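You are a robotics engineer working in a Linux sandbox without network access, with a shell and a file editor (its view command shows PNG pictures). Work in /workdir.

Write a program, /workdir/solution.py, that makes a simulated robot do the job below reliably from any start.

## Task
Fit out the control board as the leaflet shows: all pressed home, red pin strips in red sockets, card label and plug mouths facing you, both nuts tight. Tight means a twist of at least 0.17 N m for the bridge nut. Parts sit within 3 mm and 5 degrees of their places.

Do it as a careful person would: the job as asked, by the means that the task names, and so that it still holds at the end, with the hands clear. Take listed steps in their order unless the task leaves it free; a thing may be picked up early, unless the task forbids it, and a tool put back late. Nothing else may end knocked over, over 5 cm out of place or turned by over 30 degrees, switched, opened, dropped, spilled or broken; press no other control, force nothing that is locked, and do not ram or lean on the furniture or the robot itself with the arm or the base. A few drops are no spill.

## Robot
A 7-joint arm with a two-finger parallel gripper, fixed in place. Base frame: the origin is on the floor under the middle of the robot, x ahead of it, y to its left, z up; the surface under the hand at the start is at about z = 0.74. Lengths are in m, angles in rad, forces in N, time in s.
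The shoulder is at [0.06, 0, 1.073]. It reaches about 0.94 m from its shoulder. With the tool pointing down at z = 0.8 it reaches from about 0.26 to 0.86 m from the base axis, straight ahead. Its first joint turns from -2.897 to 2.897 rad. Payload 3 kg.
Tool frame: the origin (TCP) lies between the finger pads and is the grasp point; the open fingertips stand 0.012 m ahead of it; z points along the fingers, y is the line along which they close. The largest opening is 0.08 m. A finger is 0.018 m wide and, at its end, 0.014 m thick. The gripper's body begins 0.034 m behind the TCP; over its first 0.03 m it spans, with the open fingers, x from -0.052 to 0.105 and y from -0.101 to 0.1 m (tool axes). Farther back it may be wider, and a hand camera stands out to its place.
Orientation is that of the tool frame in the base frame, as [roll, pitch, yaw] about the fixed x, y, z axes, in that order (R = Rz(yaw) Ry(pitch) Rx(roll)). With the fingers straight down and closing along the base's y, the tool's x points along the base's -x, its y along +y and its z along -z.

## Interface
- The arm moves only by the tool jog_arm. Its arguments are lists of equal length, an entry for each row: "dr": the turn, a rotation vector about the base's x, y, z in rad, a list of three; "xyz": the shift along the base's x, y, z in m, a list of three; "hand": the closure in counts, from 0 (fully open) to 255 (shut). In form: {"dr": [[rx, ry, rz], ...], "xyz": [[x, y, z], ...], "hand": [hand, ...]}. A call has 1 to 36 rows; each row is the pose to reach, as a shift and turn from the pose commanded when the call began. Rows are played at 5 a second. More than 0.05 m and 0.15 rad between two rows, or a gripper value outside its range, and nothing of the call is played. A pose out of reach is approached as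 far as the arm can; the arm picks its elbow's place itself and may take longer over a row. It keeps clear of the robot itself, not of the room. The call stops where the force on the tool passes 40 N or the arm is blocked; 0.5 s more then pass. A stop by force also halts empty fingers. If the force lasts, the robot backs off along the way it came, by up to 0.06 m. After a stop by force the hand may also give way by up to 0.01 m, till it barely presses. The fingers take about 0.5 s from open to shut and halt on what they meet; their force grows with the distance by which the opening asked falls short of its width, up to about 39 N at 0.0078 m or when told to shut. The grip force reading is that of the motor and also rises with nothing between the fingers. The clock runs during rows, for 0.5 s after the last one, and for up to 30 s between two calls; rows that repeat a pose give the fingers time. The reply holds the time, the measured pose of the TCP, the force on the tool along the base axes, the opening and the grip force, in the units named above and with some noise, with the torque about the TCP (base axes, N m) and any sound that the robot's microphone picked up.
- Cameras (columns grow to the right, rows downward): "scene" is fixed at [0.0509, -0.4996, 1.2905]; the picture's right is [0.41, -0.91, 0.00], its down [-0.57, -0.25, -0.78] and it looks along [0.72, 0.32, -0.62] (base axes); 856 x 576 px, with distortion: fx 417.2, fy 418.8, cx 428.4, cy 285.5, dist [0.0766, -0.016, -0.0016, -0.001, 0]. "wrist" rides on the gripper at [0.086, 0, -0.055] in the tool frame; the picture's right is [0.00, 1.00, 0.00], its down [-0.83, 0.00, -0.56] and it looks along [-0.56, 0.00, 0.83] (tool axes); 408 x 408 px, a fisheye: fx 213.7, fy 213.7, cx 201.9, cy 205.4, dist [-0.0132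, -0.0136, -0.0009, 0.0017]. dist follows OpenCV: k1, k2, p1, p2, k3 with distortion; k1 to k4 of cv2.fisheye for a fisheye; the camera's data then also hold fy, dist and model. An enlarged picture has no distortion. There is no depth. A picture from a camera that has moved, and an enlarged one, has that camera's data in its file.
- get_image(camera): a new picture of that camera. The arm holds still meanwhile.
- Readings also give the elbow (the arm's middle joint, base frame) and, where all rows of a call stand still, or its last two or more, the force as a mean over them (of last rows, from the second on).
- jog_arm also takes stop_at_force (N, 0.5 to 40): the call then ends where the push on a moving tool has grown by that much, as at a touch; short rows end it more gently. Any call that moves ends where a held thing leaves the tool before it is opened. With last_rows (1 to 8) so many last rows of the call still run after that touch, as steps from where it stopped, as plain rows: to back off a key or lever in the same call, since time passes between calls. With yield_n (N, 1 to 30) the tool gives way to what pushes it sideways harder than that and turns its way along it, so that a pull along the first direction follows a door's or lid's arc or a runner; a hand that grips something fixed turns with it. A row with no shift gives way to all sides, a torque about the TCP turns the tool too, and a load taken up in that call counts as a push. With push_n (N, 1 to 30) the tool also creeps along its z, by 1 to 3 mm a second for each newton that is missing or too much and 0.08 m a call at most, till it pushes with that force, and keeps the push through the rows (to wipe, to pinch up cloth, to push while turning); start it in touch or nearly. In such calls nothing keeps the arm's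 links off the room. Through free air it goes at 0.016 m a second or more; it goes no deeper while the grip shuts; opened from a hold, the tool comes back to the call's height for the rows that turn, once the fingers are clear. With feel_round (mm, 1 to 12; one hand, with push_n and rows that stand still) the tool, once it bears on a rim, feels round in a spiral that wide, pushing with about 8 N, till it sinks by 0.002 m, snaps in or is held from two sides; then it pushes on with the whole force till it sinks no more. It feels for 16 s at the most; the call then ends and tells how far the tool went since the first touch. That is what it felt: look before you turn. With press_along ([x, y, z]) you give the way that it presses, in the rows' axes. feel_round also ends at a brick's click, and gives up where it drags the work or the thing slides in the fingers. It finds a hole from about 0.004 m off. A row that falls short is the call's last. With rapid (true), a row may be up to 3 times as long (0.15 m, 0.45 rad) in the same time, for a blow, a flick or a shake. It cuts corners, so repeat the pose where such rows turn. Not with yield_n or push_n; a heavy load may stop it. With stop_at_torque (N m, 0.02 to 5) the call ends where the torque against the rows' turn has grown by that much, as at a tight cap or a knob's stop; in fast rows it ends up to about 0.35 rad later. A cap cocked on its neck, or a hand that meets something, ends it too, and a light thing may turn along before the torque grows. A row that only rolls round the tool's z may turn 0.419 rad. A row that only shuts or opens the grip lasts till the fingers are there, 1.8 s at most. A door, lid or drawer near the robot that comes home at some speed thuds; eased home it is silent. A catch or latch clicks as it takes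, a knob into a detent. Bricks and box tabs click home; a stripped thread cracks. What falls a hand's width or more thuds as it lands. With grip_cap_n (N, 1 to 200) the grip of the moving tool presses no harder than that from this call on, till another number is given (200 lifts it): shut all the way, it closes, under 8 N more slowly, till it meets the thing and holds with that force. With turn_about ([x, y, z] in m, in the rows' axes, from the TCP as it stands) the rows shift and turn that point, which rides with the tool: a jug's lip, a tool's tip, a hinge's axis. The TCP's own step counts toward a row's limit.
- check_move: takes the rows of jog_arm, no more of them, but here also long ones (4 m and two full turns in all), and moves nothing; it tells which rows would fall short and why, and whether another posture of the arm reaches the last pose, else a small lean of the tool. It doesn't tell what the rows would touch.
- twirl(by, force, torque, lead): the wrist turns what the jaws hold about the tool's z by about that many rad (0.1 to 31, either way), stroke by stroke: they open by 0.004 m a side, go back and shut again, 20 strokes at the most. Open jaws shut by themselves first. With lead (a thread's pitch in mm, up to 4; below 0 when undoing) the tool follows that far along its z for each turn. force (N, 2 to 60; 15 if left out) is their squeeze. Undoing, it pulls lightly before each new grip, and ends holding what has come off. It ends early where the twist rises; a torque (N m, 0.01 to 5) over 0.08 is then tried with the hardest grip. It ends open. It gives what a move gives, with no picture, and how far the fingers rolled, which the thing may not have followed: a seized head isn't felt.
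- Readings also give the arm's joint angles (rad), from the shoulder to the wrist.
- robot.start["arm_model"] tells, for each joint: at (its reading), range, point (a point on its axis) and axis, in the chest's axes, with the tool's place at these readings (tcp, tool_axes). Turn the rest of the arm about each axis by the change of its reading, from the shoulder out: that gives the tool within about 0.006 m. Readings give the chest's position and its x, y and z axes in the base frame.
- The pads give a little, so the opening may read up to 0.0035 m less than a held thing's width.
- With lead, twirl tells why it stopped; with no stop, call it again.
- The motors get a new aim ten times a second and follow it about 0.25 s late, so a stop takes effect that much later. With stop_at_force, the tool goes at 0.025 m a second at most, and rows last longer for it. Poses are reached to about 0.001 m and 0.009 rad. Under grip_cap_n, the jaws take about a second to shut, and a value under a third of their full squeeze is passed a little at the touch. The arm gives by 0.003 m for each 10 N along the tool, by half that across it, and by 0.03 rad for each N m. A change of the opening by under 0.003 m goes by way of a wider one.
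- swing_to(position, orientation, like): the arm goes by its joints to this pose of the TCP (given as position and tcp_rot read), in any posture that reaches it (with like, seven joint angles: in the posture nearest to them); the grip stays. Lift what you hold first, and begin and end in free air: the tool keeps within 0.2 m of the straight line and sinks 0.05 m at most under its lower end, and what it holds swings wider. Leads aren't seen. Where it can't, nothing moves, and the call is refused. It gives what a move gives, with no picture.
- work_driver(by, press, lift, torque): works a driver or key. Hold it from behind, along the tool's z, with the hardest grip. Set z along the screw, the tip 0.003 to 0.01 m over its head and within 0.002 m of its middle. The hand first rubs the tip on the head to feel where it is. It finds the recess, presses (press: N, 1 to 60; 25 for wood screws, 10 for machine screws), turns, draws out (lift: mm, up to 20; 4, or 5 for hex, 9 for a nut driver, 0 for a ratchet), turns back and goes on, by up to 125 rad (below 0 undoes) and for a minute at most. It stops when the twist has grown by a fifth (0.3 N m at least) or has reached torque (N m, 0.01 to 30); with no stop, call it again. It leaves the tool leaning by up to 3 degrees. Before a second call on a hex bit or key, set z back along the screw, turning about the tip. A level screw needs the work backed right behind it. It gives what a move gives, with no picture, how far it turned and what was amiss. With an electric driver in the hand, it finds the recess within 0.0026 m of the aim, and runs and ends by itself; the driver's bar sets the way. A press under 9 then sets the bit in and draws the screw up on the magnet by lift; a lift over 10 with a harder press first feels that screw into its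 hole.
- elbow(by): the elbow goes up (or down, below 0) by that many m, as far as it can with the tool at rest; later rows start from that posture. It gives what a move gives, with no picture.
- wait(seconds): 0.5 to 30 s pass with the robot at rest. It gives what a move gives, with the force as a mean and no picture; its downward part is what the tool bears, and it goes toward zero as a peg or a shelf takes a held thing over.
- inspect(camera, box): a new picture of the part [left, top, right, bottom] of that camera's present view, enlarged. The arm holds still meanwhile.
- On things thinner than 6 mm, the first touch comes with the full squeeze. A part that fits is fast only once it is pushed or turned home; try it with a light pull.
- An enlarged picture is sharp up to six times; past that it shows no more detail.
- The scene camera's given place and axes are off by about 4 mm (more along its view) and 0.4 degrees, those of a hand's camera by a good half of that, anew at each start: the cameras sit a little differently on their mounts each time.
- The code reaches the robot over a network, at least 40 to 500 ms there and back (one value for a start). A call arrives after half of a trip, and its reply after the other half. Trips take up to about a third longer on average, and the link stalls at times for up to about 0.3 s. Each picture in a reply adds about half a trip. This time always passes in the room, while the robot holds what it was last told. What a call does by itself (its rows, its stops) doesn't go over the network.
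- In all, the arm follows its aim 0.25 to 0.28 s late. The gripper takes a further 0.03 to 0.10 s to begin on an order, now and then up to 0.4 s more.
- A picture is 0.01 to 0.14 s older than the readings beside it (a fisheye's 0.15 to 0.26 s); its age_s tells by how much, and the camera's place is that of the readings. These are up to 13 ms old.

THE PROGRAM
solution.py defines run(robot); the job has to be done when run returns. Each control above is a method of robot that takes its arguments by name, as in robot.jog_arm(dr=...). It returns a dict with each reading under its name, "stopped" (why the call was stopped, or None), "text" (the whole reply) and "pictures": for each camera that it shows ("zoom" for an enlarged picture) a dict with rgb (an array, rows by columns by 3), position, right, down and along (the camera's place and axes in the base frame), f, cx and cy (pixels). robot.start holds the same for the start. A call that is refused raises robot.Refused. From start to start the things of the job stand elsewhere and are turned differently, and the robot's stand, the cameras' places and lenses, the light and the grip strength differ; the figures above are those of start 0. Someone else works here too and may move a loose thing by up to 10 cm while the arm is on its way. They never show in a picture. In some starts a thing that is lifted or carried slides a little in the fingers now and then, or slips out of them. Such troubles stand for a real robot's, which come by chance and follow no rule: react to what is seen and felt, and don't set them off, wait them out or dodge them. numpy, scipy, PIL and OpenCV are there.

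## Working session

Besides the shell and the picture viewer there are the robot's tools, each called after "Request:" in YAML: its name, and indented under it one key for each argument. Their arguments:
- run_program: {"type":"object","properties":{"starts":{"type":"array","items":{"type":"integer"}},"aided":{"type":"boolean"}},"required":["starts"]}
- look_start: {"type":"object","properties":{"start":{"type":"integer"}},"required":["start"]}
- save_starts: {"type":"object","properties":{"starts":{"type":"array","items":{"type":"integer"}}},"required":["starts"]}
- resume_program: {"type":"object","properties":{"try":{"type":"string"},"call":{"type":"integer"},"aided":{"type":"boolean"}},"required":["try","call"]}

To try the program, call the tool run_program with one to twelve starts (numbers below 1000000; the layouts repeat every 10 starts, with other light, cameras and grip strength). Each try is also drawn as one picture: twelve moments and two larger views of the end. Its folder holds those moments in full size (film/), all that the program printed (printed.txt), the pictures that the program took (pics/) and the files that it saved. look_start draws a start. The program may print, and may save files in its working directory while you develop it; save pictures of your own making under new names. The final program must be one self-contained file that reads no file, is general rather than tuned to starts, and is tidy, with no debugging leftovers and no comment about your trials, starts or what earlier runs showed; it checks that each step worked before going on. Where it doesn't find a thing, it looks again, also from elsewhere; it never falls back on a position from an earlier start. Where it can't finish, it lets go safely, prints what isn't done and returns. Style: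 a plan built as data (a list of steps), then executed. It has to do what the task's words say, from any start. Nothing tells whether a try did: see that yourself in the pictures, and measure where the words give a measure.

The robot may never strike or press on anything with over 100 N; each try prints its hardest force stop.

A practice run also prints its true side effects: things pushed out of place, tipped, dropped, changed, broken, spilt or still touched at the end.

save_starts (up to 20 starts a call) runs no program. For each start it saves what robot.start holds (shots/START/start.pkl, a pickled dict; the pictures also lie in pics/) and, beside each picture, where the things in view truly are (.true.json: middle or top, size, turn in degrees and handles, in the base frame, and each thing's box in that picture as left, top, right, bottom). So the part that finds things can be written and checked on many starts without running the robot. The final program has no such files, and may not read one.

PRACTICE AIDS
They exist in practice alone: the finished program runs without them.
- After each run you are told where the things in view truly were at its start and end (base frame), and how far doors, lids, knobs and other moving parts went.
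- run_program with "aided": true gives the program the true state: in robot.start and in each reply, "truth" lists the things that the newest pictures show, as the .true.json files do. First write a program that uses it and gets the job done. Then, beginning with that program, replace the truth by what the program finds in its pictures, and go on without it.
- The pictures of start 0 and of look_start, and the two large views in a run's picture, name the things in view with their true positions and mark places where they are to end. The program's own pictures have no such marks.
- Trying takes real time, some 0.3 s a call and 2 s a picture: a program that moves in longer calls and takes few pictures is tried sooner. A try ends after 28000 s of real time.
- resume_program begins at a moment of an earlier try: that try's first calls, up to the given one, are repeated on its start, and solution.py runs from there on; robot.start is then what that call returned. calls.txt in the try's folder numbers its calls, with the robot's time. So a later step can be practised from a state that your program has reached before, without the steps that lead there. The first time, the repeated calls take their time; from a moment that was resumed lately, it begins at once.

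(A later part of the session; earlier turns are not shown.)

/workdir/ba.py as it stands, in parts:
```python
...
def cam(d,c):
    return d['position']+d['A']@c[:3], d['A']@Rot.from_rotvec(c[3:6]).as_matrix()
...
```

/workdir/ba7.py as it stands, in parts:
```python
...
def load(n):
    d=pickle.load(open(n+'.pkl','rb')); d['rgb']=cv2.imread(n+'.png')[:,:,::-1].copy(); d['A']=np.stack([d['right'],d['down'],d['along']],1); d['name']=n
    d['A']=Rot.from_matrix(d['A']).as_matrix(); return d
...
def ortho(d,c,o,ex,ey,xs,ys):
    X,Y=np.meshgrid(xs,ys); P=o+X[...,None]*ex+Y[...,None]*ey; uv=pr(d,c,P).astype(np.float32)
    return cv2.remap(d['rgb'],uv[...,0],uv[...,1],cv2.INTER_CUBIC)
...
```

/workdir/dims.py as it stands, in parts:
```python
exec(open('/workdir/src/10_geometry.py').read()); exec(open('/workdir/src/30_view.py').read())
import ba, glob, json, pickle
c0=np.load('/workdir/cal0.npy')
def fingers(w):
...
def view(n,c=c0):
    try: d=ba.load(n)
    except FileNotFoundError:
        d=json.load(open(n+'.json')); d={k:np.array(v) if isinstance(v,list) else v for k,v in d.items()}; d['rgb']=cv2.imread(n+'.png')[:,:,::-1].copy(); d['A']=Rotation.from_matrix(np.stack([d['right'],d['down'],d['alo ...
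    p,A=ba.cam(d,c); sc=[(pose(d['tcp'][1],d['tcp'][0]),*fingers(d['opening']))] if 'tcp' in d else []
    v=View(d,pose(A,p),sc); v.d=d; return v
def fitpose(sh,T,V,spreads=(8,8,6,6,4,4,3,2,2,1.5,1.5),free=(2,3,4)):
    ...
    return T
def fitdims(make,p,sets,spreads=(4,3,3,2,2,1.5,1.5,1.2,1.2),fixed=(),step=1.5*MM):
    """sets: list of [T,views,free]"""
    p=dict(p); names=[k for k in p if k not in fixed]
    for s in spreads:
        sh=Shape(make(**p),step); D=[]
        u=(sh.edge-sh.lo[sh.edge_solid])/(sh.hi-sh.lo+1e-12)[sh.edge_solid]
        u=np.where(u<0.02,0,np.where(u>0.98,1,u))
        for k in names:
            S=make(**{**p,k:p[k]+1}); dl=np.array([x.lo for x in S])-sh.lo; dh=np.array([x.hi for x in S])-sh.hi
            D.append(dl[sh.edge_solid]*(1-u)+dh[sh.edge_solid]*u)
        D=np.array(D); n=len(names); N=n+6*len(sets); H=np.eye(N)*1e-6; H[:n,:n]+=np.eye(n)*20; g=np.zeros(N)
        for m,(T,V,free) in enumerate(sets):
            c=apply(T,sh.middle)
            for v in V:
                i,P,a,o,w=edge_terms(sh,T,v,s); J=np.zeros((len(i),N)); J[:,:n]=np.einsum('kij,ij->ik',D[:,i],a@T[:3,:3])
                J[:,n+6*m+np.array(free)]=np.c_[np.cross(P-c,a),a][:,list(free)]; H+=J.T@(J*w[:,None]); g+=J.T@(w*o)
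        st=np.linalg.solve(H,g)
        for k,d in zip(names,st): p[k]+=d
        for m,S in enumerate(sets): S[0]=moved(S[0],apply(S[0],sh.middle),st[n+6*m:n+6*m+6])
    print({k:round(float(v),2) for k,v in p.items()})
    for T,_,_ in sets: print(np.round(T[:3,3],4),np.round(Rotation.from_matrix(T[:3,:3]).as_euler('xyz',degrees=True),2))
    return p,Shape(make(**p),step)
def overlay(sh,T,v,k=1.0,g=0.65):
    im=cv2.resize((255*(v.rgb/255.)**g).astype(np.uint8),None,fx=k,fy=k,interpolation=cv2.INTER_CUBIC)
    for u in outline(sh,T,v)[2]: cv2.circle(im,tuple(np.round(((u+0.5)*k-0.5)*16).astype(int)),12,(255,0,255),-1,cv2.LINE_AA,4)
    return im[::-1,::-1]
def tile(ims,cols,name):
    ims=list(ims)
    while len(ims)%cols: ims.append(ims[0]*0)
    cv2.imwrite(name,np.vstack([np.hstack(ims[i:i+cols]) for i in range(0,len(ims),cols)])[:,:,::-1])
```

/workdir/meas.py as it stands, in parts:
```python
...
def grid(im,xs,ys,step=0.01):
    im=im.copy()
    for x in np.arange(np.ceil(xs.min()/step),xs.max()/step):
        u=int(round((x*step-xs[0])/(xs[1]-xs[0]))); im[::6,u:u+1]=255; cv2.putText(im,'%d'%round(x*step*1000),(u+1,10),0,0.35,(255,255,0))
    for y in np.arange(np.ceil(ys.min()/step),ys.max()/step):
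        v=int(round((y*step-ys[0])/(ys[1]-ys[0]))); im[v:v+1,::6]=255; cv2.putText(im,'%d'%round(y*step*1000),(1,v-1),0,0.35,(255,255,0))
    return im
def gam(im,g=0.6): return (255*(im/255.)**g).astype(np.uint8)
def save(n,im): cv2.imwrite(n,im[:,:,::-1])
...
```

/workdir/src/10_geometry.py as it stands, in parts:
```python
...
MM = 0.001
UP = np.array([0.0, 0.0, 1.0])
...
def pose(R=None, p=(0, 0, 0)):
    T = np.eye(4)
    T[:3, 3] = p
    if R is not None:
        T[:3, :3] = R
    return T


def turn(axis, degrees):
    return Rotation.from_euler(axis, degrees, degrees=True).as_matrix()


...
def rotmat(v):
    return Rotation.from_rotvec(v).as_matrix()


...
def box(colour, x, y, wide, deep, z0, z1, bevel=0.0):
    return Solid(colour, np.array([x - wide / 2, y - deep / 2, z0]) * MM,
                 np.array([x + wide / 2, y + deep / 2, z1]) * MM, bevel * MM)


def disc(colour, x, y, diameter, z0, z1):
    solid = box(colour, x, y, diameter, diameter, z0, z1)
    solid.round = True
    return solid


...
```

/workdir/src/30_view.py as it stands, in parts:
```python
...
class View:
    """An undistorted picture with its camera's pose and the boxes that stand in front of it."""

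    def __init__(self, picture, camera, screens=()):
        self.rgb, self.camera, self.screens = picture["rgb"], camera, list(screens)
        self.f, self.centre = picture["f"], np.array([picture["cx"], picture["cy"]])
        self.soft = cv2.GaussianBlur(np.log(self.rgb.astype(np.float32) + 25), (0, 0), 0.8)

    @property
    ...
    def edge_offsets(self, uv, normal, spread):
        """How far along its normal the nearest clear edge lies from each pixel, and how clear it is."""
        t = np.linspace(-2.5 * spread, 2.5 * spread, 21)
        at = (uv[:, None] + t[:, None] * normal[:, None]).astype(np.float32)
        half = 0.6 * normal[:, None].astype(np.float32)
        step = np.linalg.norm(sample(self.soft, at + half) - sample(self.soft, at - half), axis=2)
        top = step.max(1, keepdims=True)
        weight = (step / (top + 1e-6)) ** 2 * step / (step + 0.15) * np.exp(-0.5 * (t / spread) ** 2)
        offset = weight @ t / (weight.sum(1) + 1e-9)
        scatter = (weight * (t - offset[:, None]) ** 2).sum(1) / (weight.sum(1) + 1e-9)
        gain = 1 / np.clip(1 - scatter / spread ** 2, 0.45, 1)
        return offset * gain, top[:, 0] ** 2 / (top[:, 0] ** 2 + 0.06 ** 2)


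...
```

Request:
run_program:
  starts: [0,1,2,3,4,5,6,7,8,9]
  aided: true

```text
start 0: the program ran to its end; ended at 50 s after 47 calls; force stops 0; side effects: none; picture: runs/008_start0/film.png
truly, at the start (base frame, m): control board middle [0.656, 0.012, 0.77], turned -86.0 degrees; fan bridge middle [0.581, 0.283, 0.761], turned -90.0 degrees; blue stepper driver middle [0.41, 0.199, 0.751], turned -41.0 degrees; blue stepper driver middle [0.881, 0.336, 0.751], turned 78.0 degrees; blue stepper driver middle [0.473, 0.019, 0.751], turned 152.0 degrees; blue stepper driver middle [0.634, 0.207, 0.755], turned 162.0 degrees; gold stepper driver middle [0.433, 0.237, 0.751], turned 89.0 degrees; gold stepper driver middle [0.865, 0.287, 0.751], turned -120.0 degrees; red fuse middle [0.48, -0.031, 0.742], turned 152.0 degrees; blue fuse middle [0.734, -0.468, 0.742], turned -102.0 degrees; yellow fuse middle [0.723, -0.147, 0.742], turned 52.0 degrees; terminal plug middle [0.549, -0.486, 0.751], turned 134.0 degrees; terminal plug middle [0.851, -0.255, 0.751], turned 130.0 degrees; terminal plug middle [0.556, -0.205, 0.755], turned 89.0 degrees; plug-in relay middle [0.441, -0.206, 0.755], turned 69.0 degrees; radio module middle [0.523, 0.099, 0.748], turned -159.0 degrees
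truly, at the end (base frame, m): control board middle [0.656, 0.012, 0.77], turned -86.0 degrees; fan bridge middle [0.581, 0.283, 0.761], turned -90.0 degrees; blue stepper driver middle [0.41, 0.199, 0.751], turned -41.0 degrees; blue stepper driver middle [0.473, 0.019, 0.751], turned 152.0 degrees; blue stepper driver middle [0.634, 0.207, 0.755], turned 162.0 degrees; gold stepper driver middle [0.433, 0.237, 0.751], turned 89.0 degrees; gold stepper driver middle [0.865, 0.287, 0.751], turned -120.0 degrees; red fuse middle [0.48, -0.031, 0.742], turned 152.0 degrees; blue fuse middle [0.734, -0.468, 0.742], turned -102.0 degrees; yellow fuse middle [0.723, -0.147, 0.742], turned 52.0 degrees; terminal plug middle [0.549, -0.486, 0.751], turned 134.0 degrees; terminal plug middle [0.851, -0.255, 0.751], turned 130.0 degrees; terminal plug middle [0.556, -0.205, 0.755], turned 89.0 degrees; plug-in relay middle [0.441, -0.206, 0.755], turned 69.0 degrees; radio module middle [0.523, 0.099, 0.748], turned -159.0 degrees; memory card middle [0.582, -0.317, 0.76], turned -90.0 degrees

start 1: the program ran to its end; ended at 64 s after 47 calls; force stops 0; side effects: none; picture: runs/008_start1/film.png
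truly, at the start (base frame, m): control board middle [0.646, 0.061, 0.77], turned -92.0 degrees; fan bridge middle [0.581, 0.333, 0.761], turned -90.0 degrees; blue stepper driver middle [0.829, 0.296, 0.751], turned 89.0 degrees; blue stepper driver middle [0.768, -0.011, 0.751], turned -17.0 degrees; blue stepper driver middle [0.531, 0.112, 0.751], turned -144.0 degrees; blue stepper driver middle [0.395, 0.245, 0.751], turned 150.0 degrees; gold stepper driver middle [0.754, 0.471, 0.751], turned -13.0 degrees; gold stepper driver middle [0.507, 0.424, 0.75], turned -161.0 degrees; red fuse middle [0.476, -0.273, 0.742], turned -118.0 degrees; blue fuse middle [0.708, -0.241, 0.746], turned -67.0 degrees; yellow fuse middle [0.542, -0.14, 0.746], turned 93.0 degrees; terminal plug middle [0.472, 0.083, 0.751], turned -174.0 degrees; terminal plug middle [0.479, -0.008, 0.751], turned 103.0 degrees; terminal plug middle [0.77, -0.074, 0.751], turned 33.0 degrees; plug-in relay middle [0.79, -0.309, 0.755], turned -64.0 degrees; radio module middle [0.732, -0.42, 0.748], turned -138.0 degrees
truly, at the end (base frame, m): control board middle [0.646, 0.061, 0.77], turned -92.0 degrees; fan bridge middle [0.581, 0.333, 0.761], turned -90.0 degrees; blue stepper driver middle [0.829, 0.296, 0.751], turned 89.0 degrees; blue stepper driver middle [0.531, 0.112, 0.751], turned -144.0 degrees; blue stepper driver middle [0.395, 0.245, 0.751], turned 150.0 degrees; gold stepper driver middle [0.754, 0.471, 0.751], turned -13.0 degrees; gold stepper driver middle [0.507, 0.424, 0.75], turned -161.0 degrees; red fuse middle [0.476, -0.273, 0.742], turned -118.0 degrees; blue fuse middle [0.708, -0.241, 0.746], turned -67.0 degrees; yellow fuse middle [0.542, -0.14, 0.746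], turned 93.0 degrees; terminal plug middle [0.472, 0.083, 0.751], turned -174.0 degrees; terminal plug middle [0.479, -0.008, 0.751], turned 103.0 degrees; terminal plug middle [0.77, -0.074, 0.751], turned 33.0 degrees; plug-in relay middle [0.79, -0.309, 0.755], turned -64.0 degrees; radio module middle [0.732, -0.42, 0.748], turned -138.0 degrees; memory card middle [0.582, -0.267, 0.76], turned -90.0 degrees

start 2: the program ran to its end; ended at 57 s after 47 calls; force stops 0; side effects: none; picture: runs/008_start2/film.png
truly, at the start (base frame, m): control board middle [0.648, 0.103, 0.77], turned -95.0 degrees; fan bridge middle [0.5, 0.123, 0.747], turned 84.0 degrees; blue stepper driver middle [0.736, 0.571, 0.751], turned 19.0 degrees; blue stepper driver middle [0.634, 0.527, 0.751], turned 41.0 degrees; blue stepper driver middle [0.736, 0.528, 0.747], turned 179.0 degrees; blue stepper driver middle [0.754, 0.358, 0.755], turned -133.0 degrees; gold stepper driver middle [0.473, 0.296, 0.751], turned 103.0 degrees; gold stepper driver middle [0.667, 0.432, 0.755], turned 131.0 degrees; red fuse middle [0.401, -0.138, 0.742], turned 145.0 degrees; blue fuse middle [0.771, -0.029, 0.742], turned -139.0 degrees; yellow fuse middle [0.553, -0.283, 0.746], turned 146.0 degrees; terminal plug middle [0.674, -0.127, 0.755], turned 44.0 degrees; terminal plug middle [0.82, -0.204, 0.751], turned 180.0 degrees; terminal plug middle [0.776, 0.038, 0.751], turned 35.0 degrees; plug-in relay middle [0.638, -0.38, 0.755], turned -113.0 degrees; radio module middle [0.543, -0.145, 0.752], turned 117.0 degrees
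truly, at the end (base frame, m): control board middle [0.648, 0.103, 0.77], turned -95.0 degrees; fan bridge middle [0.5, 0.123, 0.747], turned 84.0 degrees; blue stepper driver middle [0.736, 0.571, 0.751], turned 19.0 degrees; blue stepper driver middle [0.634, 0.527, 0.751], turned 41.0 degrees; blue stepper driver middle [0.736, 0.528, 0.747], turned 179.0 degrees; blue stepper driver middle [0.754, 0.358, 0.755], turned -133.0 degrees; gold stepper driver middle [0.473, 0.296, 0.751], turned 103.0 degrees; gold stepper driver middle [0.667, 0.432, 0.755], turned 131.0 degrees; red fuse middle [0.401, -0.138, 0.742], turned 145.0 degrees; blue fuse middle [0.771, -0.029, 0.742], turned -139.0 degrees; yellow fuse middle [0.553, -0.283, 0.746], turned 146.0 degrees; terminal plug middle [0.674, -0.127, 0.755], turned 44.0 degrees; terminal plug middle [0.82, -0.204, 0.751], turned 180.0 degrees; plug-in relay middle [0.638, -0.38, 0.755], turned -113.0 degrees; radio module middle [0.543, -0.145, 0.752], turned 117.0 degrees; memory card middle [0.582, -0.217, 0.76], turned -90.0 degrees

start 3: the program ran to its end; ended at 50 s after 47 calls; force stops 0; side effects: none; picture: runs/008_start3/film.png
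truly, at the start (base frame, m): control board middle [0.669, -0.003, 0.77], turned -86.0 degrees; fan bridge middle [0.518, 0.321, 0.758], turned -28.0 degrees; blue stepper driver middle [0.555, 0.147, 0.751], turned 0.0 degrees; blue stepper driver middle [0.737, 0.301, 0.758], turned -132.0 degrees; blue stepper driver middle [0.784, 0.09, 0.751], turned -14.0 degrees; blue stepper driver middle [0.675, 0.459, 0.751], turned 69.0 degrees; gold stepper driver middle [0.555, -0.01, 0.751], turned -131.0 degrees; gold stepper driver middle [0.558, 0.107, 0.751], turned 117.0 degrees; red fuse middle [0.624, -0.208, 0.746], turned 70.0 degrees; blue fuse middle [0.451, -0.244, 0.742], turned 139.0 degrees; terminal plug middle [0.768, -0.228, 0.755], turned -75.0 degrees; terminal plug middle [0.504, -0.305, 0.751], turned -27.0 degrees; terminal plug middle [0.622, -0.249, 0.755], turned 33.0 degrees; plug-in relay middle [0.403, -0.327, 0.755], turned -146.0 degrees; radio module middle [0.633, -0.475, 0.748], turned 4.0 degrees; memory card middle [0.582, -0.317, 0.76], turned -90.0 degrees
truly, at the end (base frame, m): control board middle [0.669, -0.003, 0.77], turned -86.0 degrees; fan bridge middle [0.518, 0.321, 0.758], turned -28.0 degrees; blue stepper driver middle [0.555, 0.147, 0.751], turned 0.0 degrees; blue stepper driver middle [0.737, 0.301, 0.758], turned -132.0 degrees; blue stepper driver middle [0.784, 0.09, 0.751], turned -14.0 degrees; blue stepper driver middle [0.675, 0.459, 0.751], turned 69.0 degrees; gold stepper driver middle [0.555, -0.01, 0.751], turned -131.0 degrees; gold stepper driver middle [0.558, 0.107, 0.751], turned 117.0 degrees; red fuse middle [0.624, -0.208, 0.746], turned 70.0 degrees; blue fuse middle [0.451, -0.244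, 0.742], turned 139.0 degrees; terminal plug middle [0.768, -0.228, 0.755], turned -75.0 degrees; terminal plug middle [0.504, -0.305, 0.751], turned -27.0 degrees; terminal plug middle [0.622, -0.249, 0.755], turned 33.0 degrees; plug-in relay middle [0.403, -0.327, 0.755], turned -146.0 degrees; radio module middle [0.633, -0.475, 0.748], turned 4.0 degrees; memory card middle [0.582, -0.317, 0.76], turned -90.0 degrees

start 4: the program ran to its end; ended at 41 s after 47 calls; force stops 0; side effects: none; picture: runs/008_start4/film.png
truly, at the start (base frame, m): control board middle [0.684, 0.05, 0.77], turned -90.0 degrees; fan bridge middle [0.546, 0.304, 0.76], turned -87.0 degrees; blue stepper driver middle [0.735, 0.231, 0.755], turned 53.0 degrees; blue stepper driver middle [0.867, 0.355, 0.751], turned 33.0 degrees; blue stepper driver middle [0.82, 0.323, 0.751], turned -42.0 degrees; blue stepper driver middle [0.703, 0.535, 0.751], turned 61.0 degrees; gold stepper driver middle [0.536, 0.11, 0.751], turned 139.0 degrees; gold stepper driver middle [0.687, 0.296, 0.755], turned -143.0 degrees; red fuse middle [0.731, -0.09, 0.742], turned 96.0 degrees; blue fuse middle [0.505, 0.011, 0.742], turned -122.0 degrees; yellow fuse middle [0.546, -0.055, 0.742], turned -34.0 degrees; terminal plug middle [0.438, -0.015, 0.751], turned 130.0 degrees; terminal plug middle [0.617, -0.143, 0.75], turned -92.0 degrees; terminal plug middle [0.678, -0.144, 0.755], turned -120.0 degrees; plug-in relay middle [0.648, -0.409, 0.748], turned -178.0 degrees; radio module middle [0.478, -0.39, 0.748], turned -71.0 degrees
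truly, at the end (base frame, m): control board middle [0.684, 0.05, 0.77], turned -90.0 degrees; fan bridge middle [0.546, 0.304, 0.76], turned -87.0 degrees; blue stepper driver middle [0.735, 0.231, 0.755], turned 53.0 degrees; blue stepper driver middle [0.867, 0.355, 0.751], turned 33.0 degrees; blue stepper driver middle [0.82, 0.323, 0.751], turned -42.0 degrees; gold stepper driver middle [0.536, 0.11, 0.751], turned 139.0 degrees; gold stepper driver middle [0.687, 0.296, 0.755], turned -143.0 degrees; red fuse middle [0.731, -0.09, 0.742], turned 96.0 degrees; blue fuse middle [0.505, 0.011, 0.742], turned -122.0 degrees; yellow fuse middle [0.546, -0.055, 0.742], turned -34.0 degrees; terminal plug middle [0.438, -0.015, 0.751], turned 130.0 degrees; terminal plug middle [0.617, -0.143, 0.75], turned -92.0 degrees; terminal plug middle [0.678, -0.144, 0.755], turned -120.0 degrees; plug-in relay middle [0.648, -0.409, 0.748], turned -178.0 degrees; radio module middle [0.478, -0.39, 0.748], turned -71.0 degrees; memory card middle [0.582, -0.267, 0.76], turned -90.0 degrees

start 5: the program ran to its end; ended at 57 s after 47 calls; force stops 0; side effects: none; picture: runs/008_start5/film.png
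truly, at the start (base frame, m): control board middle [0.662, 0.053, 0.77], turned 88.0 degrees; fan bridge middle [0.518, 0.411, 0.759], turned -45.0 degrees; blue stepper driver middle [0.453, 0.206, 0.751], turned -79.0 degrees; blue stepper driver middle [0.809, 0.287, 0.751], turned 172.0 degrees; blue stepper driver middle [0.747, 0.441, 0.755], turned 73.0 degrees; blue stepper driver middle [0.653, 0.398, 0.751], turned -160.0 degrees; gold stepper driver middle [0.784, 0.195, 0.751], turned 125.0 degrees; gold stepper driver middle [0.849, 0.357, 0.751], turned 159.0 degrees; red fuse middle [0.534, 0.032, 0.742], turned 158.0 degrees; blue fuse middle [0.55, -0.384, 0.742], turned -179.0 degrees; yellow fuse middle [0.791, -0.224, 0.742], turned -175.0 degrees; terminal plug middle [0.541, -0.336, 0.755], turned -80.0 degrees; terminal plug middle [0.46, -0.017, 0.751], turned 19.0 degrees; terminal plug middle [0.614, -0.265, 0.755], turned -53.0 degrees; plug-in relay middle [0.511, -0.189, 0.755], turned -29.0 degrees; radio module middle [0.732, -0.327, 0.752], turned -91.0 degrees
truly, at the end (base frame, m): control board middle [0.662, 0.053, 0.77], turned 88.0 degrees; fan bridge middle [0.518, 0.411, 0.759], turned -45.0 degrees; blue stepper driver middle [0.453, 0.206, 0.751], turned -79.0 degrees; blue stepper driver middle [0.747, 0.441, 0.755], turned 73.0 degrees; blue stepper driver middle [0.653, 0.398, 0.751], turned -160.0 degrees; gold stepper driver middle [0.784, 0.195, 0.751], turned 125.0 degrees; red fuse middle [0.534, 0.032, 0.742], turned 158.0 degrees; blue fuse middle [0.55, -0.384, 0.742], turned -179.0 degrees; yellow fuse middle [0.791, -0.224, 0.742], turned -175.0 degrees; terminal plug middle [0.541, -0.336, 0.755],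 turned -80.0 degrees; terminal plug middle [0.46, -0.017, 0.751], turned 19.0 degrees; terminal plug middle [0.614, -0.265, 0.755], turned -53.0 degrees; plug-in relay middle [0.511, -0.189, 0.755], turned -29.0 degrees; radio module middle [0.732, -0.327, 0.752], turned -91.0 degrees; memory card middle [0.583, -0.272, 0.76], turned -90.0 degrees; memory stick middle [0.582, -0.33, 0.764], turned -90.0 degrees

start 6: the program ran to its end; ended at 51 s after 47 calls; force stops 0; side effects: none; picture: runs/008_start6/film.png
truly, at the start (base frame, m): control board middle [0.519, -0.033, 0.77], turned 4.0 degrees; fan bridge middle [0.506, 0.216, 0.754], turned -89.0 degrees; blue stepper driver middle [0.83, 0.312, 0.751], turned 131.0 degrees; blue stepper driver middle [0.742, -0.007, 0.751], turned 14.0 degrees; blue stepper driver middle [0.749, 0.114, 0.751], turned -155.0 degrees; blue stepper driver middle [0.718, 0.166, 0.757], turned -22.0 degrees; gold stepper driver middle [0.594, 0.234, 0.755], turned -134.0 degrees; gold stepper driver middle [0.622, 0.375, 0.755], turned -173.0 degrees; red fuse middle [0.719, 0.051, 0.742], turned 98.0 degrees; blue fuse middle [0.767, -0.245, 0.742], turned -173.0 degrees; yellow fuse middle [0.718, -0.147, 0.742], turned -94.0 degrees; terminal plug middle [0.523, -0.38, 0.755], turned -57.0 degrees; terminal plug middle [0.659, 0.08, 0.751], turned -112.0 degrees; terminal plug middle [0.667, -0.307, 0.755], turned 176.0 degrees; plug-in relay middle [0.64, 0.125, 0.755], turned -41.0 degrees; radio module middle [0.512, -0.235, 0.753], turned 104.0 degrees
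truly, at the end (base frame, m): control board middle [0.519, -0.033, 0.77], turned 4.0 degrees; fan bridge middle [0.506, 0.216, 0.754], turned -89.0 degrees; blue stepper driver middle [0.83, 0.312, 0.751], turned 131.0 degrees; blue stepper driver middle [0.742, -0.007, 0.751], turned 14.0 degrees; blue stepper driver middle [0.749, 0.114, 0.751], turned -155.0 degrees; blue stepper driver middle [0.718, 0.166, 0.757], turned -22.0 degrees; gold stepper driver middle [0.594, 0.234, 0.755], turned -134.0 degrees; gold stepper driver middle [0.622, 0.375, 0.755], turned -173.0 degrees; red fuse middle [0.719, 0.051, 0.742], turned 98.0 degrees; blue fuse middle [0.767, -0.245, 0.742], turned -173.0 degrees; yellow fuse middle [0.718, -0.147, 0.742], turned -94.0 degrees; terminal plug middle [0.523, -0.38, 0.755], turned -57.0 degrees; terminal plug middle [0.659, 0.08, 0.751], turned -112.0 degrees; plug-in relay middle [0.64, 0.125, 0.755], turned -41.0 degrees; radio module middle [0.512, -0.235, 0.753], turned 104.0 degrees; memory card middle [0.564, -0.346, 0.76], turned -85.0 degrees

start 7: the program ran to its end; ended at 40 s after 47 calls; force stops 0; side effects: none; picture: runs/008_start7/film.png
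truly, at the start (base frame, m): control board middle [0.578, 0.009, 0.77], turned -166.0 degrees; fan bridge middle [0.543, 0.258, 0.76], turned -61.0 degrees; blue stepper driver middle [0.789, 0.334, 0.751], turned 133.0 degrees; blue stepper driver middle [0.722, 0.472, 0.751], turned 33.0 degrees; blue stepper driver middle [0.747, 0.144, 0.751], turned -115.0 degrees; blue stepper driver middle [0.705, 0.373, 0.755], turned 49.0 degrees; gold stepper driver middle [0.609, 0.393, 0.755], turned 2.0 degrees; gold stepper driver middle [0.787, 0.114, 0.751], turned -87.0 degrees; red fuse middle [0.686, -0.184, 0.746], turned -180.0 degrees; blue fuse middle [0.642, -0.353, 0.746], turned -40.0 degrees; yellow fuse middle [0.627, -0.178, 0.746], turned 69.0 degrees; terminal plug middle [0.69, -0.219, 0.755], turned -59.0 degrees; terminal plug middle [0.766, -0.286, 0.755], turned -118.0 degrees; terminal plug middle [0.664, -0.145, 0.751], turned 156.0 degrees; plug-in relay middle [0.684, -0.495, 0.755], turned -116.0 degrees; radio module middle [0.545, -0.178, 0.752], turned -164.0 degrees
truly, at the end (base frame, m): control board middle [0.578, 0.009, 0.77], turned -166.0 degrees; fan bridge middle [0.543, 0.258, 0.76], turned -61.0 degrees; blue stepper driver middle [0.722, 0.472, 0.751], turned 33.0 degrees; blue stepper driver middle [0.747, 0.144, 0.751], turned -115.0 degrees; blue stepper driver middle [0.705, 0.373, 0.755], turned 49.0 degrees; gold stepper driver middle [0.609, 0.393, 0.755], turned 2.0 degrees; gold stepper driver middle [0.787, 0.114, 0.751], turned -87.0 degrees; red fuse middle [0.686, -0.184, 0.746], turned -180.0 degrees; blue fuse middle [0.642, -0.353, 0.746], turned -40.0 degrees; yellow fuse middle [0.627, -0.178, 0.746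], turned 69.0 degrees; terminal plug middle [0.69, -0.219, 0.755], turned -59.0 degrees; terminal plug middle [0.766, -0.286, 0.755], turned -118.0 degrees; terminal plug middle [0.664, -0.145, 0.751], turned 156.0 degrees; plug-in relay middle [0.684, -0.495, 0.755], turned -116.0 degrees; radio module middle [0.545, -0.178, 0.752], turned -164.0 degrees; memory card middle [0.582, -0.317, 0.76], turned -90.0 degrees

start 8: the program ran to its end; ended at 53 s after 47 calls; force stops 0; side effects: none; picture: runs/008_start8/film.png
truly, at the start (base frame, m): control board middle [0.633, 0.094, 0.77], turned -86.0 degrees; fan bridge middle [0.537, 0.381, 0.759], turned -119.0 degrees; blue stepper driver middle [0.747, 0.344, 0.755], turned 68.0 degrees; blue stepper driver middle [0.44, 0.139, 0.751], turned 72.0 degrees; blue stepper driver middle [0.758, 0.146, 0.751], turned 72.0 degrees; blue stepper driver middle [0.765, 0.304, 0.755], turned 114.0 degrees; gold stepper driver middle [0.66, 0.277, 0.755], turned -19.0 degrees; gold stepper driver middle [0.462, 0.234, 0.751], turned 109.0 degrees; red fuse middle [0.551, -0.295, 0.746], turned 98.0 degrees; blue fuse middle [0.703, -0.112, 0.746], turned -119.0 degrees; yellow fuse middle [0.771, 0.107, 0.742], turned 6.0 degrees; terminal plug middle [0.457, -0.095, 0.751], turned -42.0 degrees; terminal plug middle [0.873, -0.23, 0.751], turned 42.0 degrees; terminal plug middle [0.707, -0.357, 0.751], turned 95.0 degrees; plug-in relay middle [0.8, -0.179, 0.755], turned -114.0 degrees; radio module middle [0.41, -0.073, 0.748], turned 152.0 degrees
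truly, at the end (base frame, m): control board middle [0.633, 0.094, 0.77], turned -86.0 degrees; fan bridge middle [0.537, 0.381, 0.759], turned -119.0 degrees; blue stepper driver middle [0.747, 0.344, 0.755], turned 68.0 degrees; blue stepper driver middle [0.44, 0.139, 0.751], turned 72.0 degrees; blue stepper driver middle [0.758, 0.146, 0.751], turned 72.0 degrees; blue stepper driver middle [0.765, 0.304, 0.755], turned 114.0 degrees; gold stepper driver middle [0.66, 0.277, 0.755], turned -19.0 degrees; gold stepper driver middle [0.462, 0.234, 0.751], turned 109.0 degrees; red fuse middle [0.551, -0.295, 0.746], turned 98.0 degrees; blue fuse middle [0.703, -0.112, 0.746], turned -119.0 degrees; yellow fuse middle [0.771, 0.107, 0.742], turned 6.0 degrees; terminal plug middle [0.457, -0.095, 0.751], turned -42.0 degrees; terminal plug middle [0.873, -0.23, 0.751], turned 42.0 degrees; terminal plug middle [0.707, -0.357, 0.751], turned 95.0 degrees; plug-in relay middle [0.8, -0.179, 0.755], turned -114.0 degrees; radio module middle [0.41, -0.073, 0.748], turned 152.0 degrees

start 9: the program ran to its end; ended at 44 s after 47 calls; force stops 0; side effects: none; picture: runs/008_start9/film.png
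truly, at the start (base frame, m): control board middle [0.661, 0.048, 0.77], turned -90.0 degrees; fan bridge middle [0.469, 0.402, 0.747], turned -98.0 degrees; blue stepper driver middle [0.728, 0.435, 0.755], turned -22.0 degrees; blue stepper driver middle [0.568, 0.356, 0.755], turned 66.0 degrees; blue stepper driver middle [0.66, 0.345, 0.755], turned 91.0 degrees; blue stepper driver middle [0.716, 0.393, 0.755], turned 77.0 degrees; gold stepper driver middle [0.655, 0.383, 0.755], turned 97.0 degrees; gold stepper driver middle [0.495, 0.087, 0.751], turned 136.0 degrees; red fuse middle [0.865, -0.275, 0.742], turned 24.0 degrees; blue fuse middle [0.536, -0.29, 0.75], turned 91.0 degrees; yellow fuse middle [0.694, -0.277, 0.746], turned -83.0 degrees; terminal plug middle [0.618, -0.138, 0.755], turned -69.0 degrees; terminal plug middle [0.559, 0.054, 0.751], turned 92.0 degrees; terminal plug middle [0.771, -0.076, 0.751], turned 61.0 degrees; plug-in relay middle [0.508, -0.131, 0.755], turned 153.0 degrees; radio module middle [0.745, -0.388, 0.75], turned -4.0 degrees
truly, at the end (base frame, m): control board middle [0.661, 0.048, 0.77], turned -90.0 degrees; fan bridge middle [0.469, 0.402, 0.747], turned -98.0 degrees; blue stepper driver middle [0.728, 0.435, 0.755], turned -22.0 degrees; blue stepper driver middle [0.568, 0.356, 0.755], turned 66.0 degrees; blue stepper driver middle [0.66, 0.345, 0.755], turned 91.0 degrees; gold stepper driver middle [0.655, 0.383, 0.755], turned 97.0 degrees; gold stepper driver middle [0.495, 0.087, 0.751], turned 136.0 degrees; red fuse middle [0.865, -0.275, 0.742], turned 24.0 degrees; blue fuse middle [0.536, -0.29, 0.75], turned 91.0 degrees; yellow fuse middle [0.694, -0.277, 0.746], turned -83.0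 degrees; terminal plug middle [0.618, -0.138, 0.755], turned -69.0 degrees; terminal plug middle [0.559, 0.054, 0.751], turned 92.0 degrees; terminal plug middle [0.771, -0.076, 0.751], turned 61.0 degrees; plug-in relay middle [0.508, -0.131, 0.755], turned 153.0 degrees; radio module middle [0.745, -0.388, 0.75], turned -4.0 degrees; memory card middle [0.582, -0.267, 0.76], turned -90.0 degrees
```

```bash
cd /workdir; for d in $(ls -d runs/008*); do echo $d $(stat -c %y $d/S0.png | cut -c12-19) $(stat -c %y $d/C41.png | cut -c12-19); cat $d/printed.txt | cut -c1-200 | tail -3; done
```

```text
runs/008_start0 23:33:22 23:34:49
runs/008_start1 23:33:52 23:35:22
runs/008_start2 23:33:23 23:34:51
runs/008_start3 23:33:24 23:34:50
runs/008_start4 23:33:49 23:35:03
runs/008_start5 23:33:23 23:34:51
runs/008_start6 23:33:51 23:35:10
runs/008_start7 23:34:17 23:35:26
runs/008_start8 23:33:49 23:35:14
runs/008_start9 23:34:15 23:35:30
```

```bash
cd /workdir
cat > /tmp/t.py <<'EOF'
import sys; sys.path.insert(0,'/workdir')
from dims import *
import meas
a=np.radians(-86.38); ex=np.array([np.cos(a),np.sin(a),0]); ey=np.array([-np.sin(a),np.cos(a),0]); o=np.array([0.6552,0.0121,0.74])
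ims=[]
for n,x0,y0,z in (('C00',-0.075,0.045,0.022),('C10',0.075,0.045,0.022),('C01',-0.075,-0.025,0.022),('C11',0.075,-0.025,0.0205)):
    d=ba.load('runs/008_start0/'+n); meas.c=c0
    xs=np.arange(x0-0.035,x0+0.035,0.0000875)[:800]; ys=np.arange(y0+0.03,y0-0.03,-0.0000875)[:680]
    ims.append(meas.grid(meas.gam(ba.ortho(d,c0,o+[0,0,z],ex,ey,xs,ys),0.55),xs,ys,0.005))
    print(n,(d['position']-o)@np.array([ex,ey,UP]).T)
tile(ims,2,'/tmp/a.png')
EOF
python3 /tmp/t.py
```

```text
C00 [-0.07916112 -0.02855884  0.1829    ]
C10 [ 0.07211461 -0.02580472  0.1822    ]
C01 [-0.07906132 -0.02856515  0.1829    ]
C11 [ 0.07211461 -0.02580472  0.1824    ]
```

View /tmp/a.png

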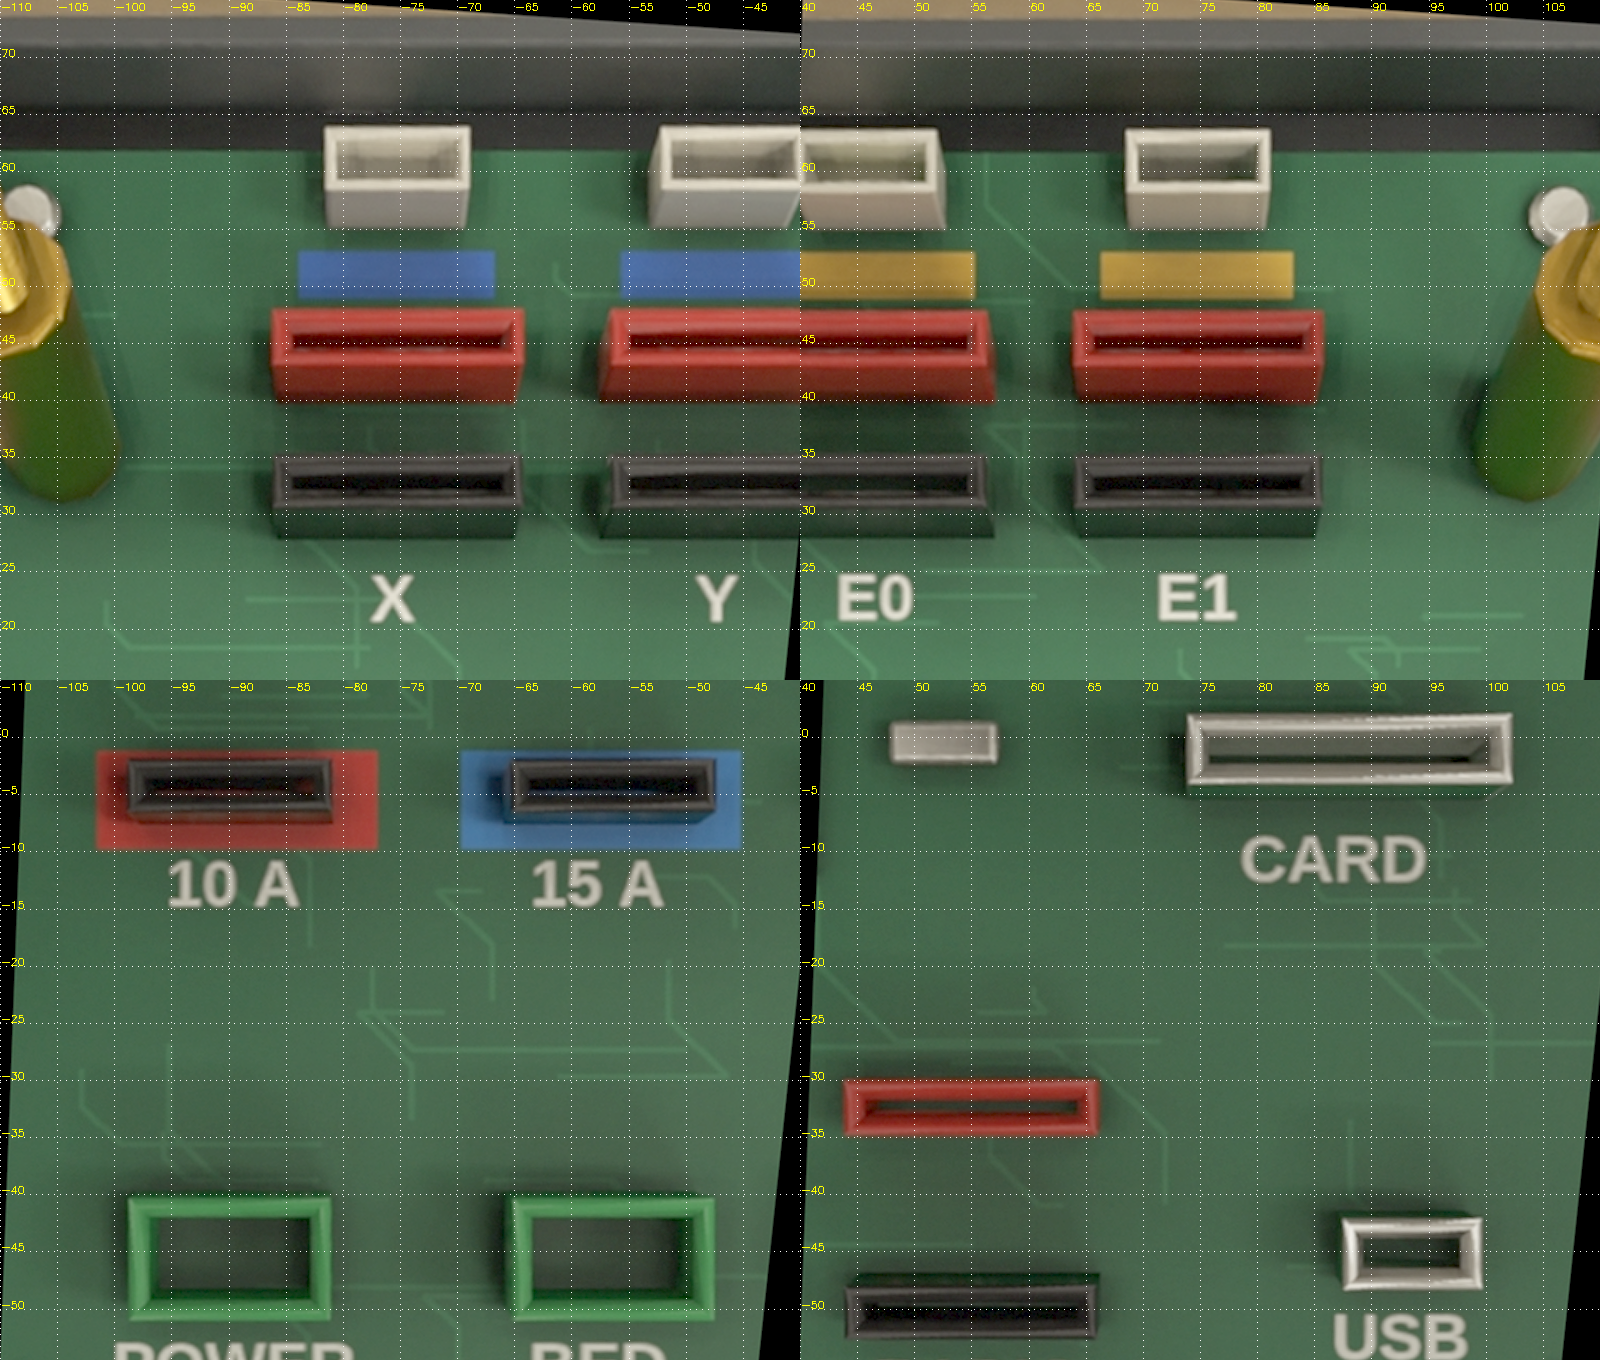

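```bash
cd /workdir; python3 - <<'EOF'
s=open('src/30_view.py').read()
s=s.replace('''        self.rgb, self.camera, self.screens = picture["rgb"], camera, list(screens)
        self.f, self.centre = picture["f"], np.array([picture["cx"], picture["cy"]])
        self.soft = cv2.GaussianBlur(np.log(self.rgb.astype(np.float32) + 25), (0, 0), 0.8)
''','''        self.rgb, self.screens = picture["rgb"], list(screens)
        axes = Rotation.from_matrix(np.stack([picture[k] for k in ("right", "down", "along")], 1)).as_matrix()
        self.given = pose(axes, picture["position"]), picture["f"]
        self.centre = np.array([picture["cx"], picture["cy"]])
        self.soft = cv2.GaussianBlur(np.log(self.rgb.astype(np.float32) + 25), (0, 0), 0.8)
        self.correct(error)

    def correct(self, error):
        """Apply the camera's mounting error: turn (3), shift (3) and share of the focal length."""
        self.camera = self.given[0] @ pose(rotmat(error[:3]), error[3:6])
        self.f = self.given[1] * (1 + error[6])
''').replace("def __init__(self, picture, camera, screens=()):","def __init__(self, picture, error, screens=()):")
s=s.replace('''        scatter = (weight * (t - offset[:, None]) ** 2).sum(1) / (weight.sum(1) + 1e-9)
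        gain = 1 / np.clip(1 - scatter / spread ** 2, 0.45, 1)
        return offset * gain, top''','''        return 1.3 * offset, top''')
s+='''

def error_rates(view, points, rate):
    """How the edge offsets change with the camera's seven mounting errors."""
    q, a = (points - view.eye) @ view.camera[:3, :3], rate @ view.camera[:3, :3]
    return np.c_[-np.cross(q, a), -a, (a * q)[:, :2].sum(1)]
'''
open('src/30_view.py','w').write(s)
s=open('dims.py').read()
s=s.replace("c0=np.load('/workdir/cal0.npy')","c0=np.load('/workdir/err0.npy')")
s=s.replace("p,A=ba.cam(d,c); sc=","sc=").replace("v=View(d,pose(A,p),sc)","v=View(d,c,sc)")
s=s.replace("fixed=(),step=1.5*MM):","fixed=(),step=1.5*MM,cal=None):").replace("N=n+6*len(sets);","N=n+6*len(sets)+7;")
s=s.replace("[:,list(free)]; H+=","[:,list(free)]\n                if cal is not None: J[:,-7:]=error_rates(v,P,a)\n                H+=")
s=s.replace("        for k,d in zip(names,st): p[k]+=d\n","        for k,d in zip(names,st): p[k]+=d\n        if cal is not None:\n            cal+=st[-7:]; [v.correct(cal) for S in sets for v in S[1]]\n")
open('dims.py','w').write(s)
import numpy as np
c=np.load('cal0.npy'); np.save('err0.npy',np.r_[c[3:6],c[:3]+[0,0,0.001],-0.006])
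EOF
cat > /tmp/t.py <<'EOF'
import sys; sys.path.insert(0,'/workdir')
from dims import *
def board(**k):
    g=lambda n:k[n]; Z=g('Z'); S=[]
    S.append(box('pcb',0,0,g('pw'),g('pd'),Z-.1,Z))
    for i in range(6):
        x=g('dx')+(i-2.5)*g('dp')
        S+=[box('red',x,g('dy')+g('ds'),g('dw'),g('dd'),Z,g('dz')),box('black',x,g('dy')-g('ds'),g('dw'),g('dd'),Z,g('dz')),box('white',x,g('wy'),g('ww'),g('wd'),Z,g('wz')),box('blue',x,g('by'),g('bw'),g('bd'),Z,Z+.1)]
    for i in range(3):
        x=g('fx')+i*g('fp')
        S+=[box('black',x,g('fy'),g('fw'),g('fd'),Z,g('fz')),box('red',x,g('fy'),g('mw'),g('md'),Z,Z+.1),box('green',g('px')+i*g('pp'),g('py'),g('pgw'),g('pgd'),Z,g('pz'))]
    for s in(-1,1):
        S+=[box('black',g('rx'),g('ry')+s*g('rs'),g('rw'),g('rd'),Z,g('rz')),box('black',g('ax'),g('ay')+s*g('as_'),g('aw'),g('ad'),Z,g('az'))]
        S+=[disc('gold',s*g('sx'),g('sy'),g('sd'),Z,g('sz')),disc('gold',s*g('sx'),g('sy'),g('td'),g('sz'),g('tz'))]
        S+=[box('black',s*(g('ow')-g('ot'))/2,0,g('ot'),g('od'),3,g('oz')),box('black',0,s*(g('od')-g('ot'))/2,g('ow'),g('ot'),3,g('oz'))]
    S+=[box('silver',g('ux'),g('uy'),g('uw'),g('ud'),Z,g('uz')),box('silver',g('cx'),g('cy'),g('cw'),g('cd'),Z,g('cz')),box('black',g('kx'),g('ky'),g('kw'),g('kw'),Z,g('kz'))]
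    return S
p=dict(Z=13.1,pw=230,pd=135,dx=0,dp=30,dy=39,ds=6.35,dw=22.3,dd=4.9,dz=21.5,wy=62.8,ww=13,wd=5.8,wz=20.3,by=55,bw=18,bd=4.5,fx=-90,fp=34,fy=-4,fw=18.2,fd=4.8,fz=22,mw=26,md=9,px=-90,pp=34,py=-46,pgw=18,pgd=11,pz=22,rx=16,ry=-44,rs=4.5,rw=18.5,rd=4.8,rz=21,ax=55,ay=-42,as_=8.9,aw=22.3,ad=4.9,az=20.5,sx=106,sy=40,sd=11,sz=43.2,td=4.8,tz=60,ow=250,od=156,ot=3,oz=16.5,ux=94,uy=-46,uw=12.2,ud=6.2,uz=19.5,cx=88,cy=-2,cw=28,cd=6,cz=25,kx=30,ky=-2,kw=20,kz=14.4)
V=[view(f[:-4]) for f in sorted(glob.glob('runs/007_start0/B[0-9]*.pkl'))+sorted(glob.glob('runs/008_start0/C*.pkl'))]
T=pose(turn('z',-86.38),[0.6552,0.0121,0.74])
sets=[[T,V,(2,3,4)]]; cal=c0.copy()
fitdims(board,p,sets,(2,1.5,1.5,1.2,1.2,1.2),step=2.5*MM,cal=cal,fixed=[k for k in p if k[-1] not in 'zZ']);print(np.round(cal*1000,2))
p,sh=fitdims(board,p,sets,(1.5,1.5,1.2,1.2,1,1,1,1,1,1),step=2.5*MM,cal=cal,fixed=('dx',));print(np.round(cal*1000,2))
np.save('err0.npy',cal)
tile([overlay(sh,sets[0][0],V[i],1.3) for i in (43,47,42,46,52,56)],3,'/tmp/a.png')
EOF
time python3 /tmp/t.py
```

```text
{'Z': 12.87, 'pw': 230.0, 'pd': 135.0, 'dx': 0.0, 'dp': 30.0, 'dy': 39.0, 'ds': 6.35, 'dw': 22.3, 'dd': 4.9, 'dz': 22.25, 'wy': 62.8, 'ww': 13.0, 'wd': 5.8, 'wz': 19.75, 'by': 55.0, 'bw': 18.0, 'bd': 4.5, 'fx': -90.0, 'fp': 34.0, 'fy': -4.0, 'fw': 18.2, 'fd': 4.8, 'fz': 21.59, 'mw': 26.0, 'md': 9.0, 'px': -90.0, 'pp': 34.0, 'py': -46.0, 'pgw': 18.0, 'pgd': 11.0, 'pz': 21.7, 'rx': 16.0, 'ry': -44.0, 'rs': 4.5, 'rw': 18.5, 'rd': 4.8, 'rz': 21.74, 'ax': 55.0, 'ay': -42.0, 'as_': 8.9, 'aw': 22.3, 'ad': 4.9, 'az': 21.23, 'sx': 106.0, 'sy': 40.0, 'sd': 11.0, 'sz': 43.41, 'td': 4.8, 'tz': 59.31, 'ow': 250.0, 'od': 156.0, 'ot': 3.0, 'oz': 16.1, 'ux': 94.0, 'uy': -46.0, 'uw': 12.2, 'ud': 6.2, 'uz': 19.99, 'cx': 88.0, 'cy': -2.0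, 'cw': 28.0, 'cd': 6.0, 'cz': 24.29, 'kx': 30.0, 'ky': -2.0, 'kw': 20.0, 'kz': 14.05}
[0.6555 0.0121 0.74  ] [  0.     0.   -86.24]
[ 1.34  0.19 -0.84 -0.05  0.25  0.38  6.83]
{'Z': 12.93, 'pw': 230.16, 'pd': 135.08, 'dx': 0.0, 'dp': 29.98, 'dy': 39.97, 'ds': 6.37, 'dw': 22.14, 'dd': 4.7, 'dz': 21.5, 'wy': 63.03, 'ww': 12.93, 'wd': 5.27, 'wz': 20.19, 'by': 55.96, 'bw': 18.34, 'bd': 4.54, 'fx': -89.91, 'fp': 33.97, 'fy': -4.03, 'fw': 18.02, 'fd': 4.62, 'fz': 21.87, 'mw': 26.4, 'md': 9.37, 'px': -89.95, 'pp': 33.99, 'py': -46.0, 'pgw': 17.74, 'pgd': 10.83, 'pz': 21.85, 'rx': 15.96, 'ry': -43.63, 'rs': 4.48, 'rw': 18.48, 'rd': 4.0, 'rz': 21.74, 'ax': 54.97, 'ay': -41.94, 'as_': 8.99, 'aw': 22.04, 'ad': 4.73, 'az': 21.38, 'sx': 106.01, 'sy': 40.1, 'sd': 10.72, 'sz': 43.6, 'td': 4.64, 'tz': 59.64, 'ow': 249.82, 'od': 155.85, 'ot': 2.58, 'oz': 16.3, 'ux': 93.89, 'uy': -45.96, 'uw': 12.06, 'ud': 6.19, 'uz': 20.24, 'cx': 87.83, 'cy': -1.98, 'cw': 27.73, 'cd': 5.83, 'cz': 24.74, 'kx': 30.0, 'ky': -1.99, 'kw': 19.65, 'kz': 14.31}
[0.6554 0.0121 0.74  ] [  0.     0.   -86.27]
[ 2.03 -0.18 -0.83  0.04  0.43  0.44  4.37]
real	0m18.096s
user	0m23.670s
sys	0m0.390s
```

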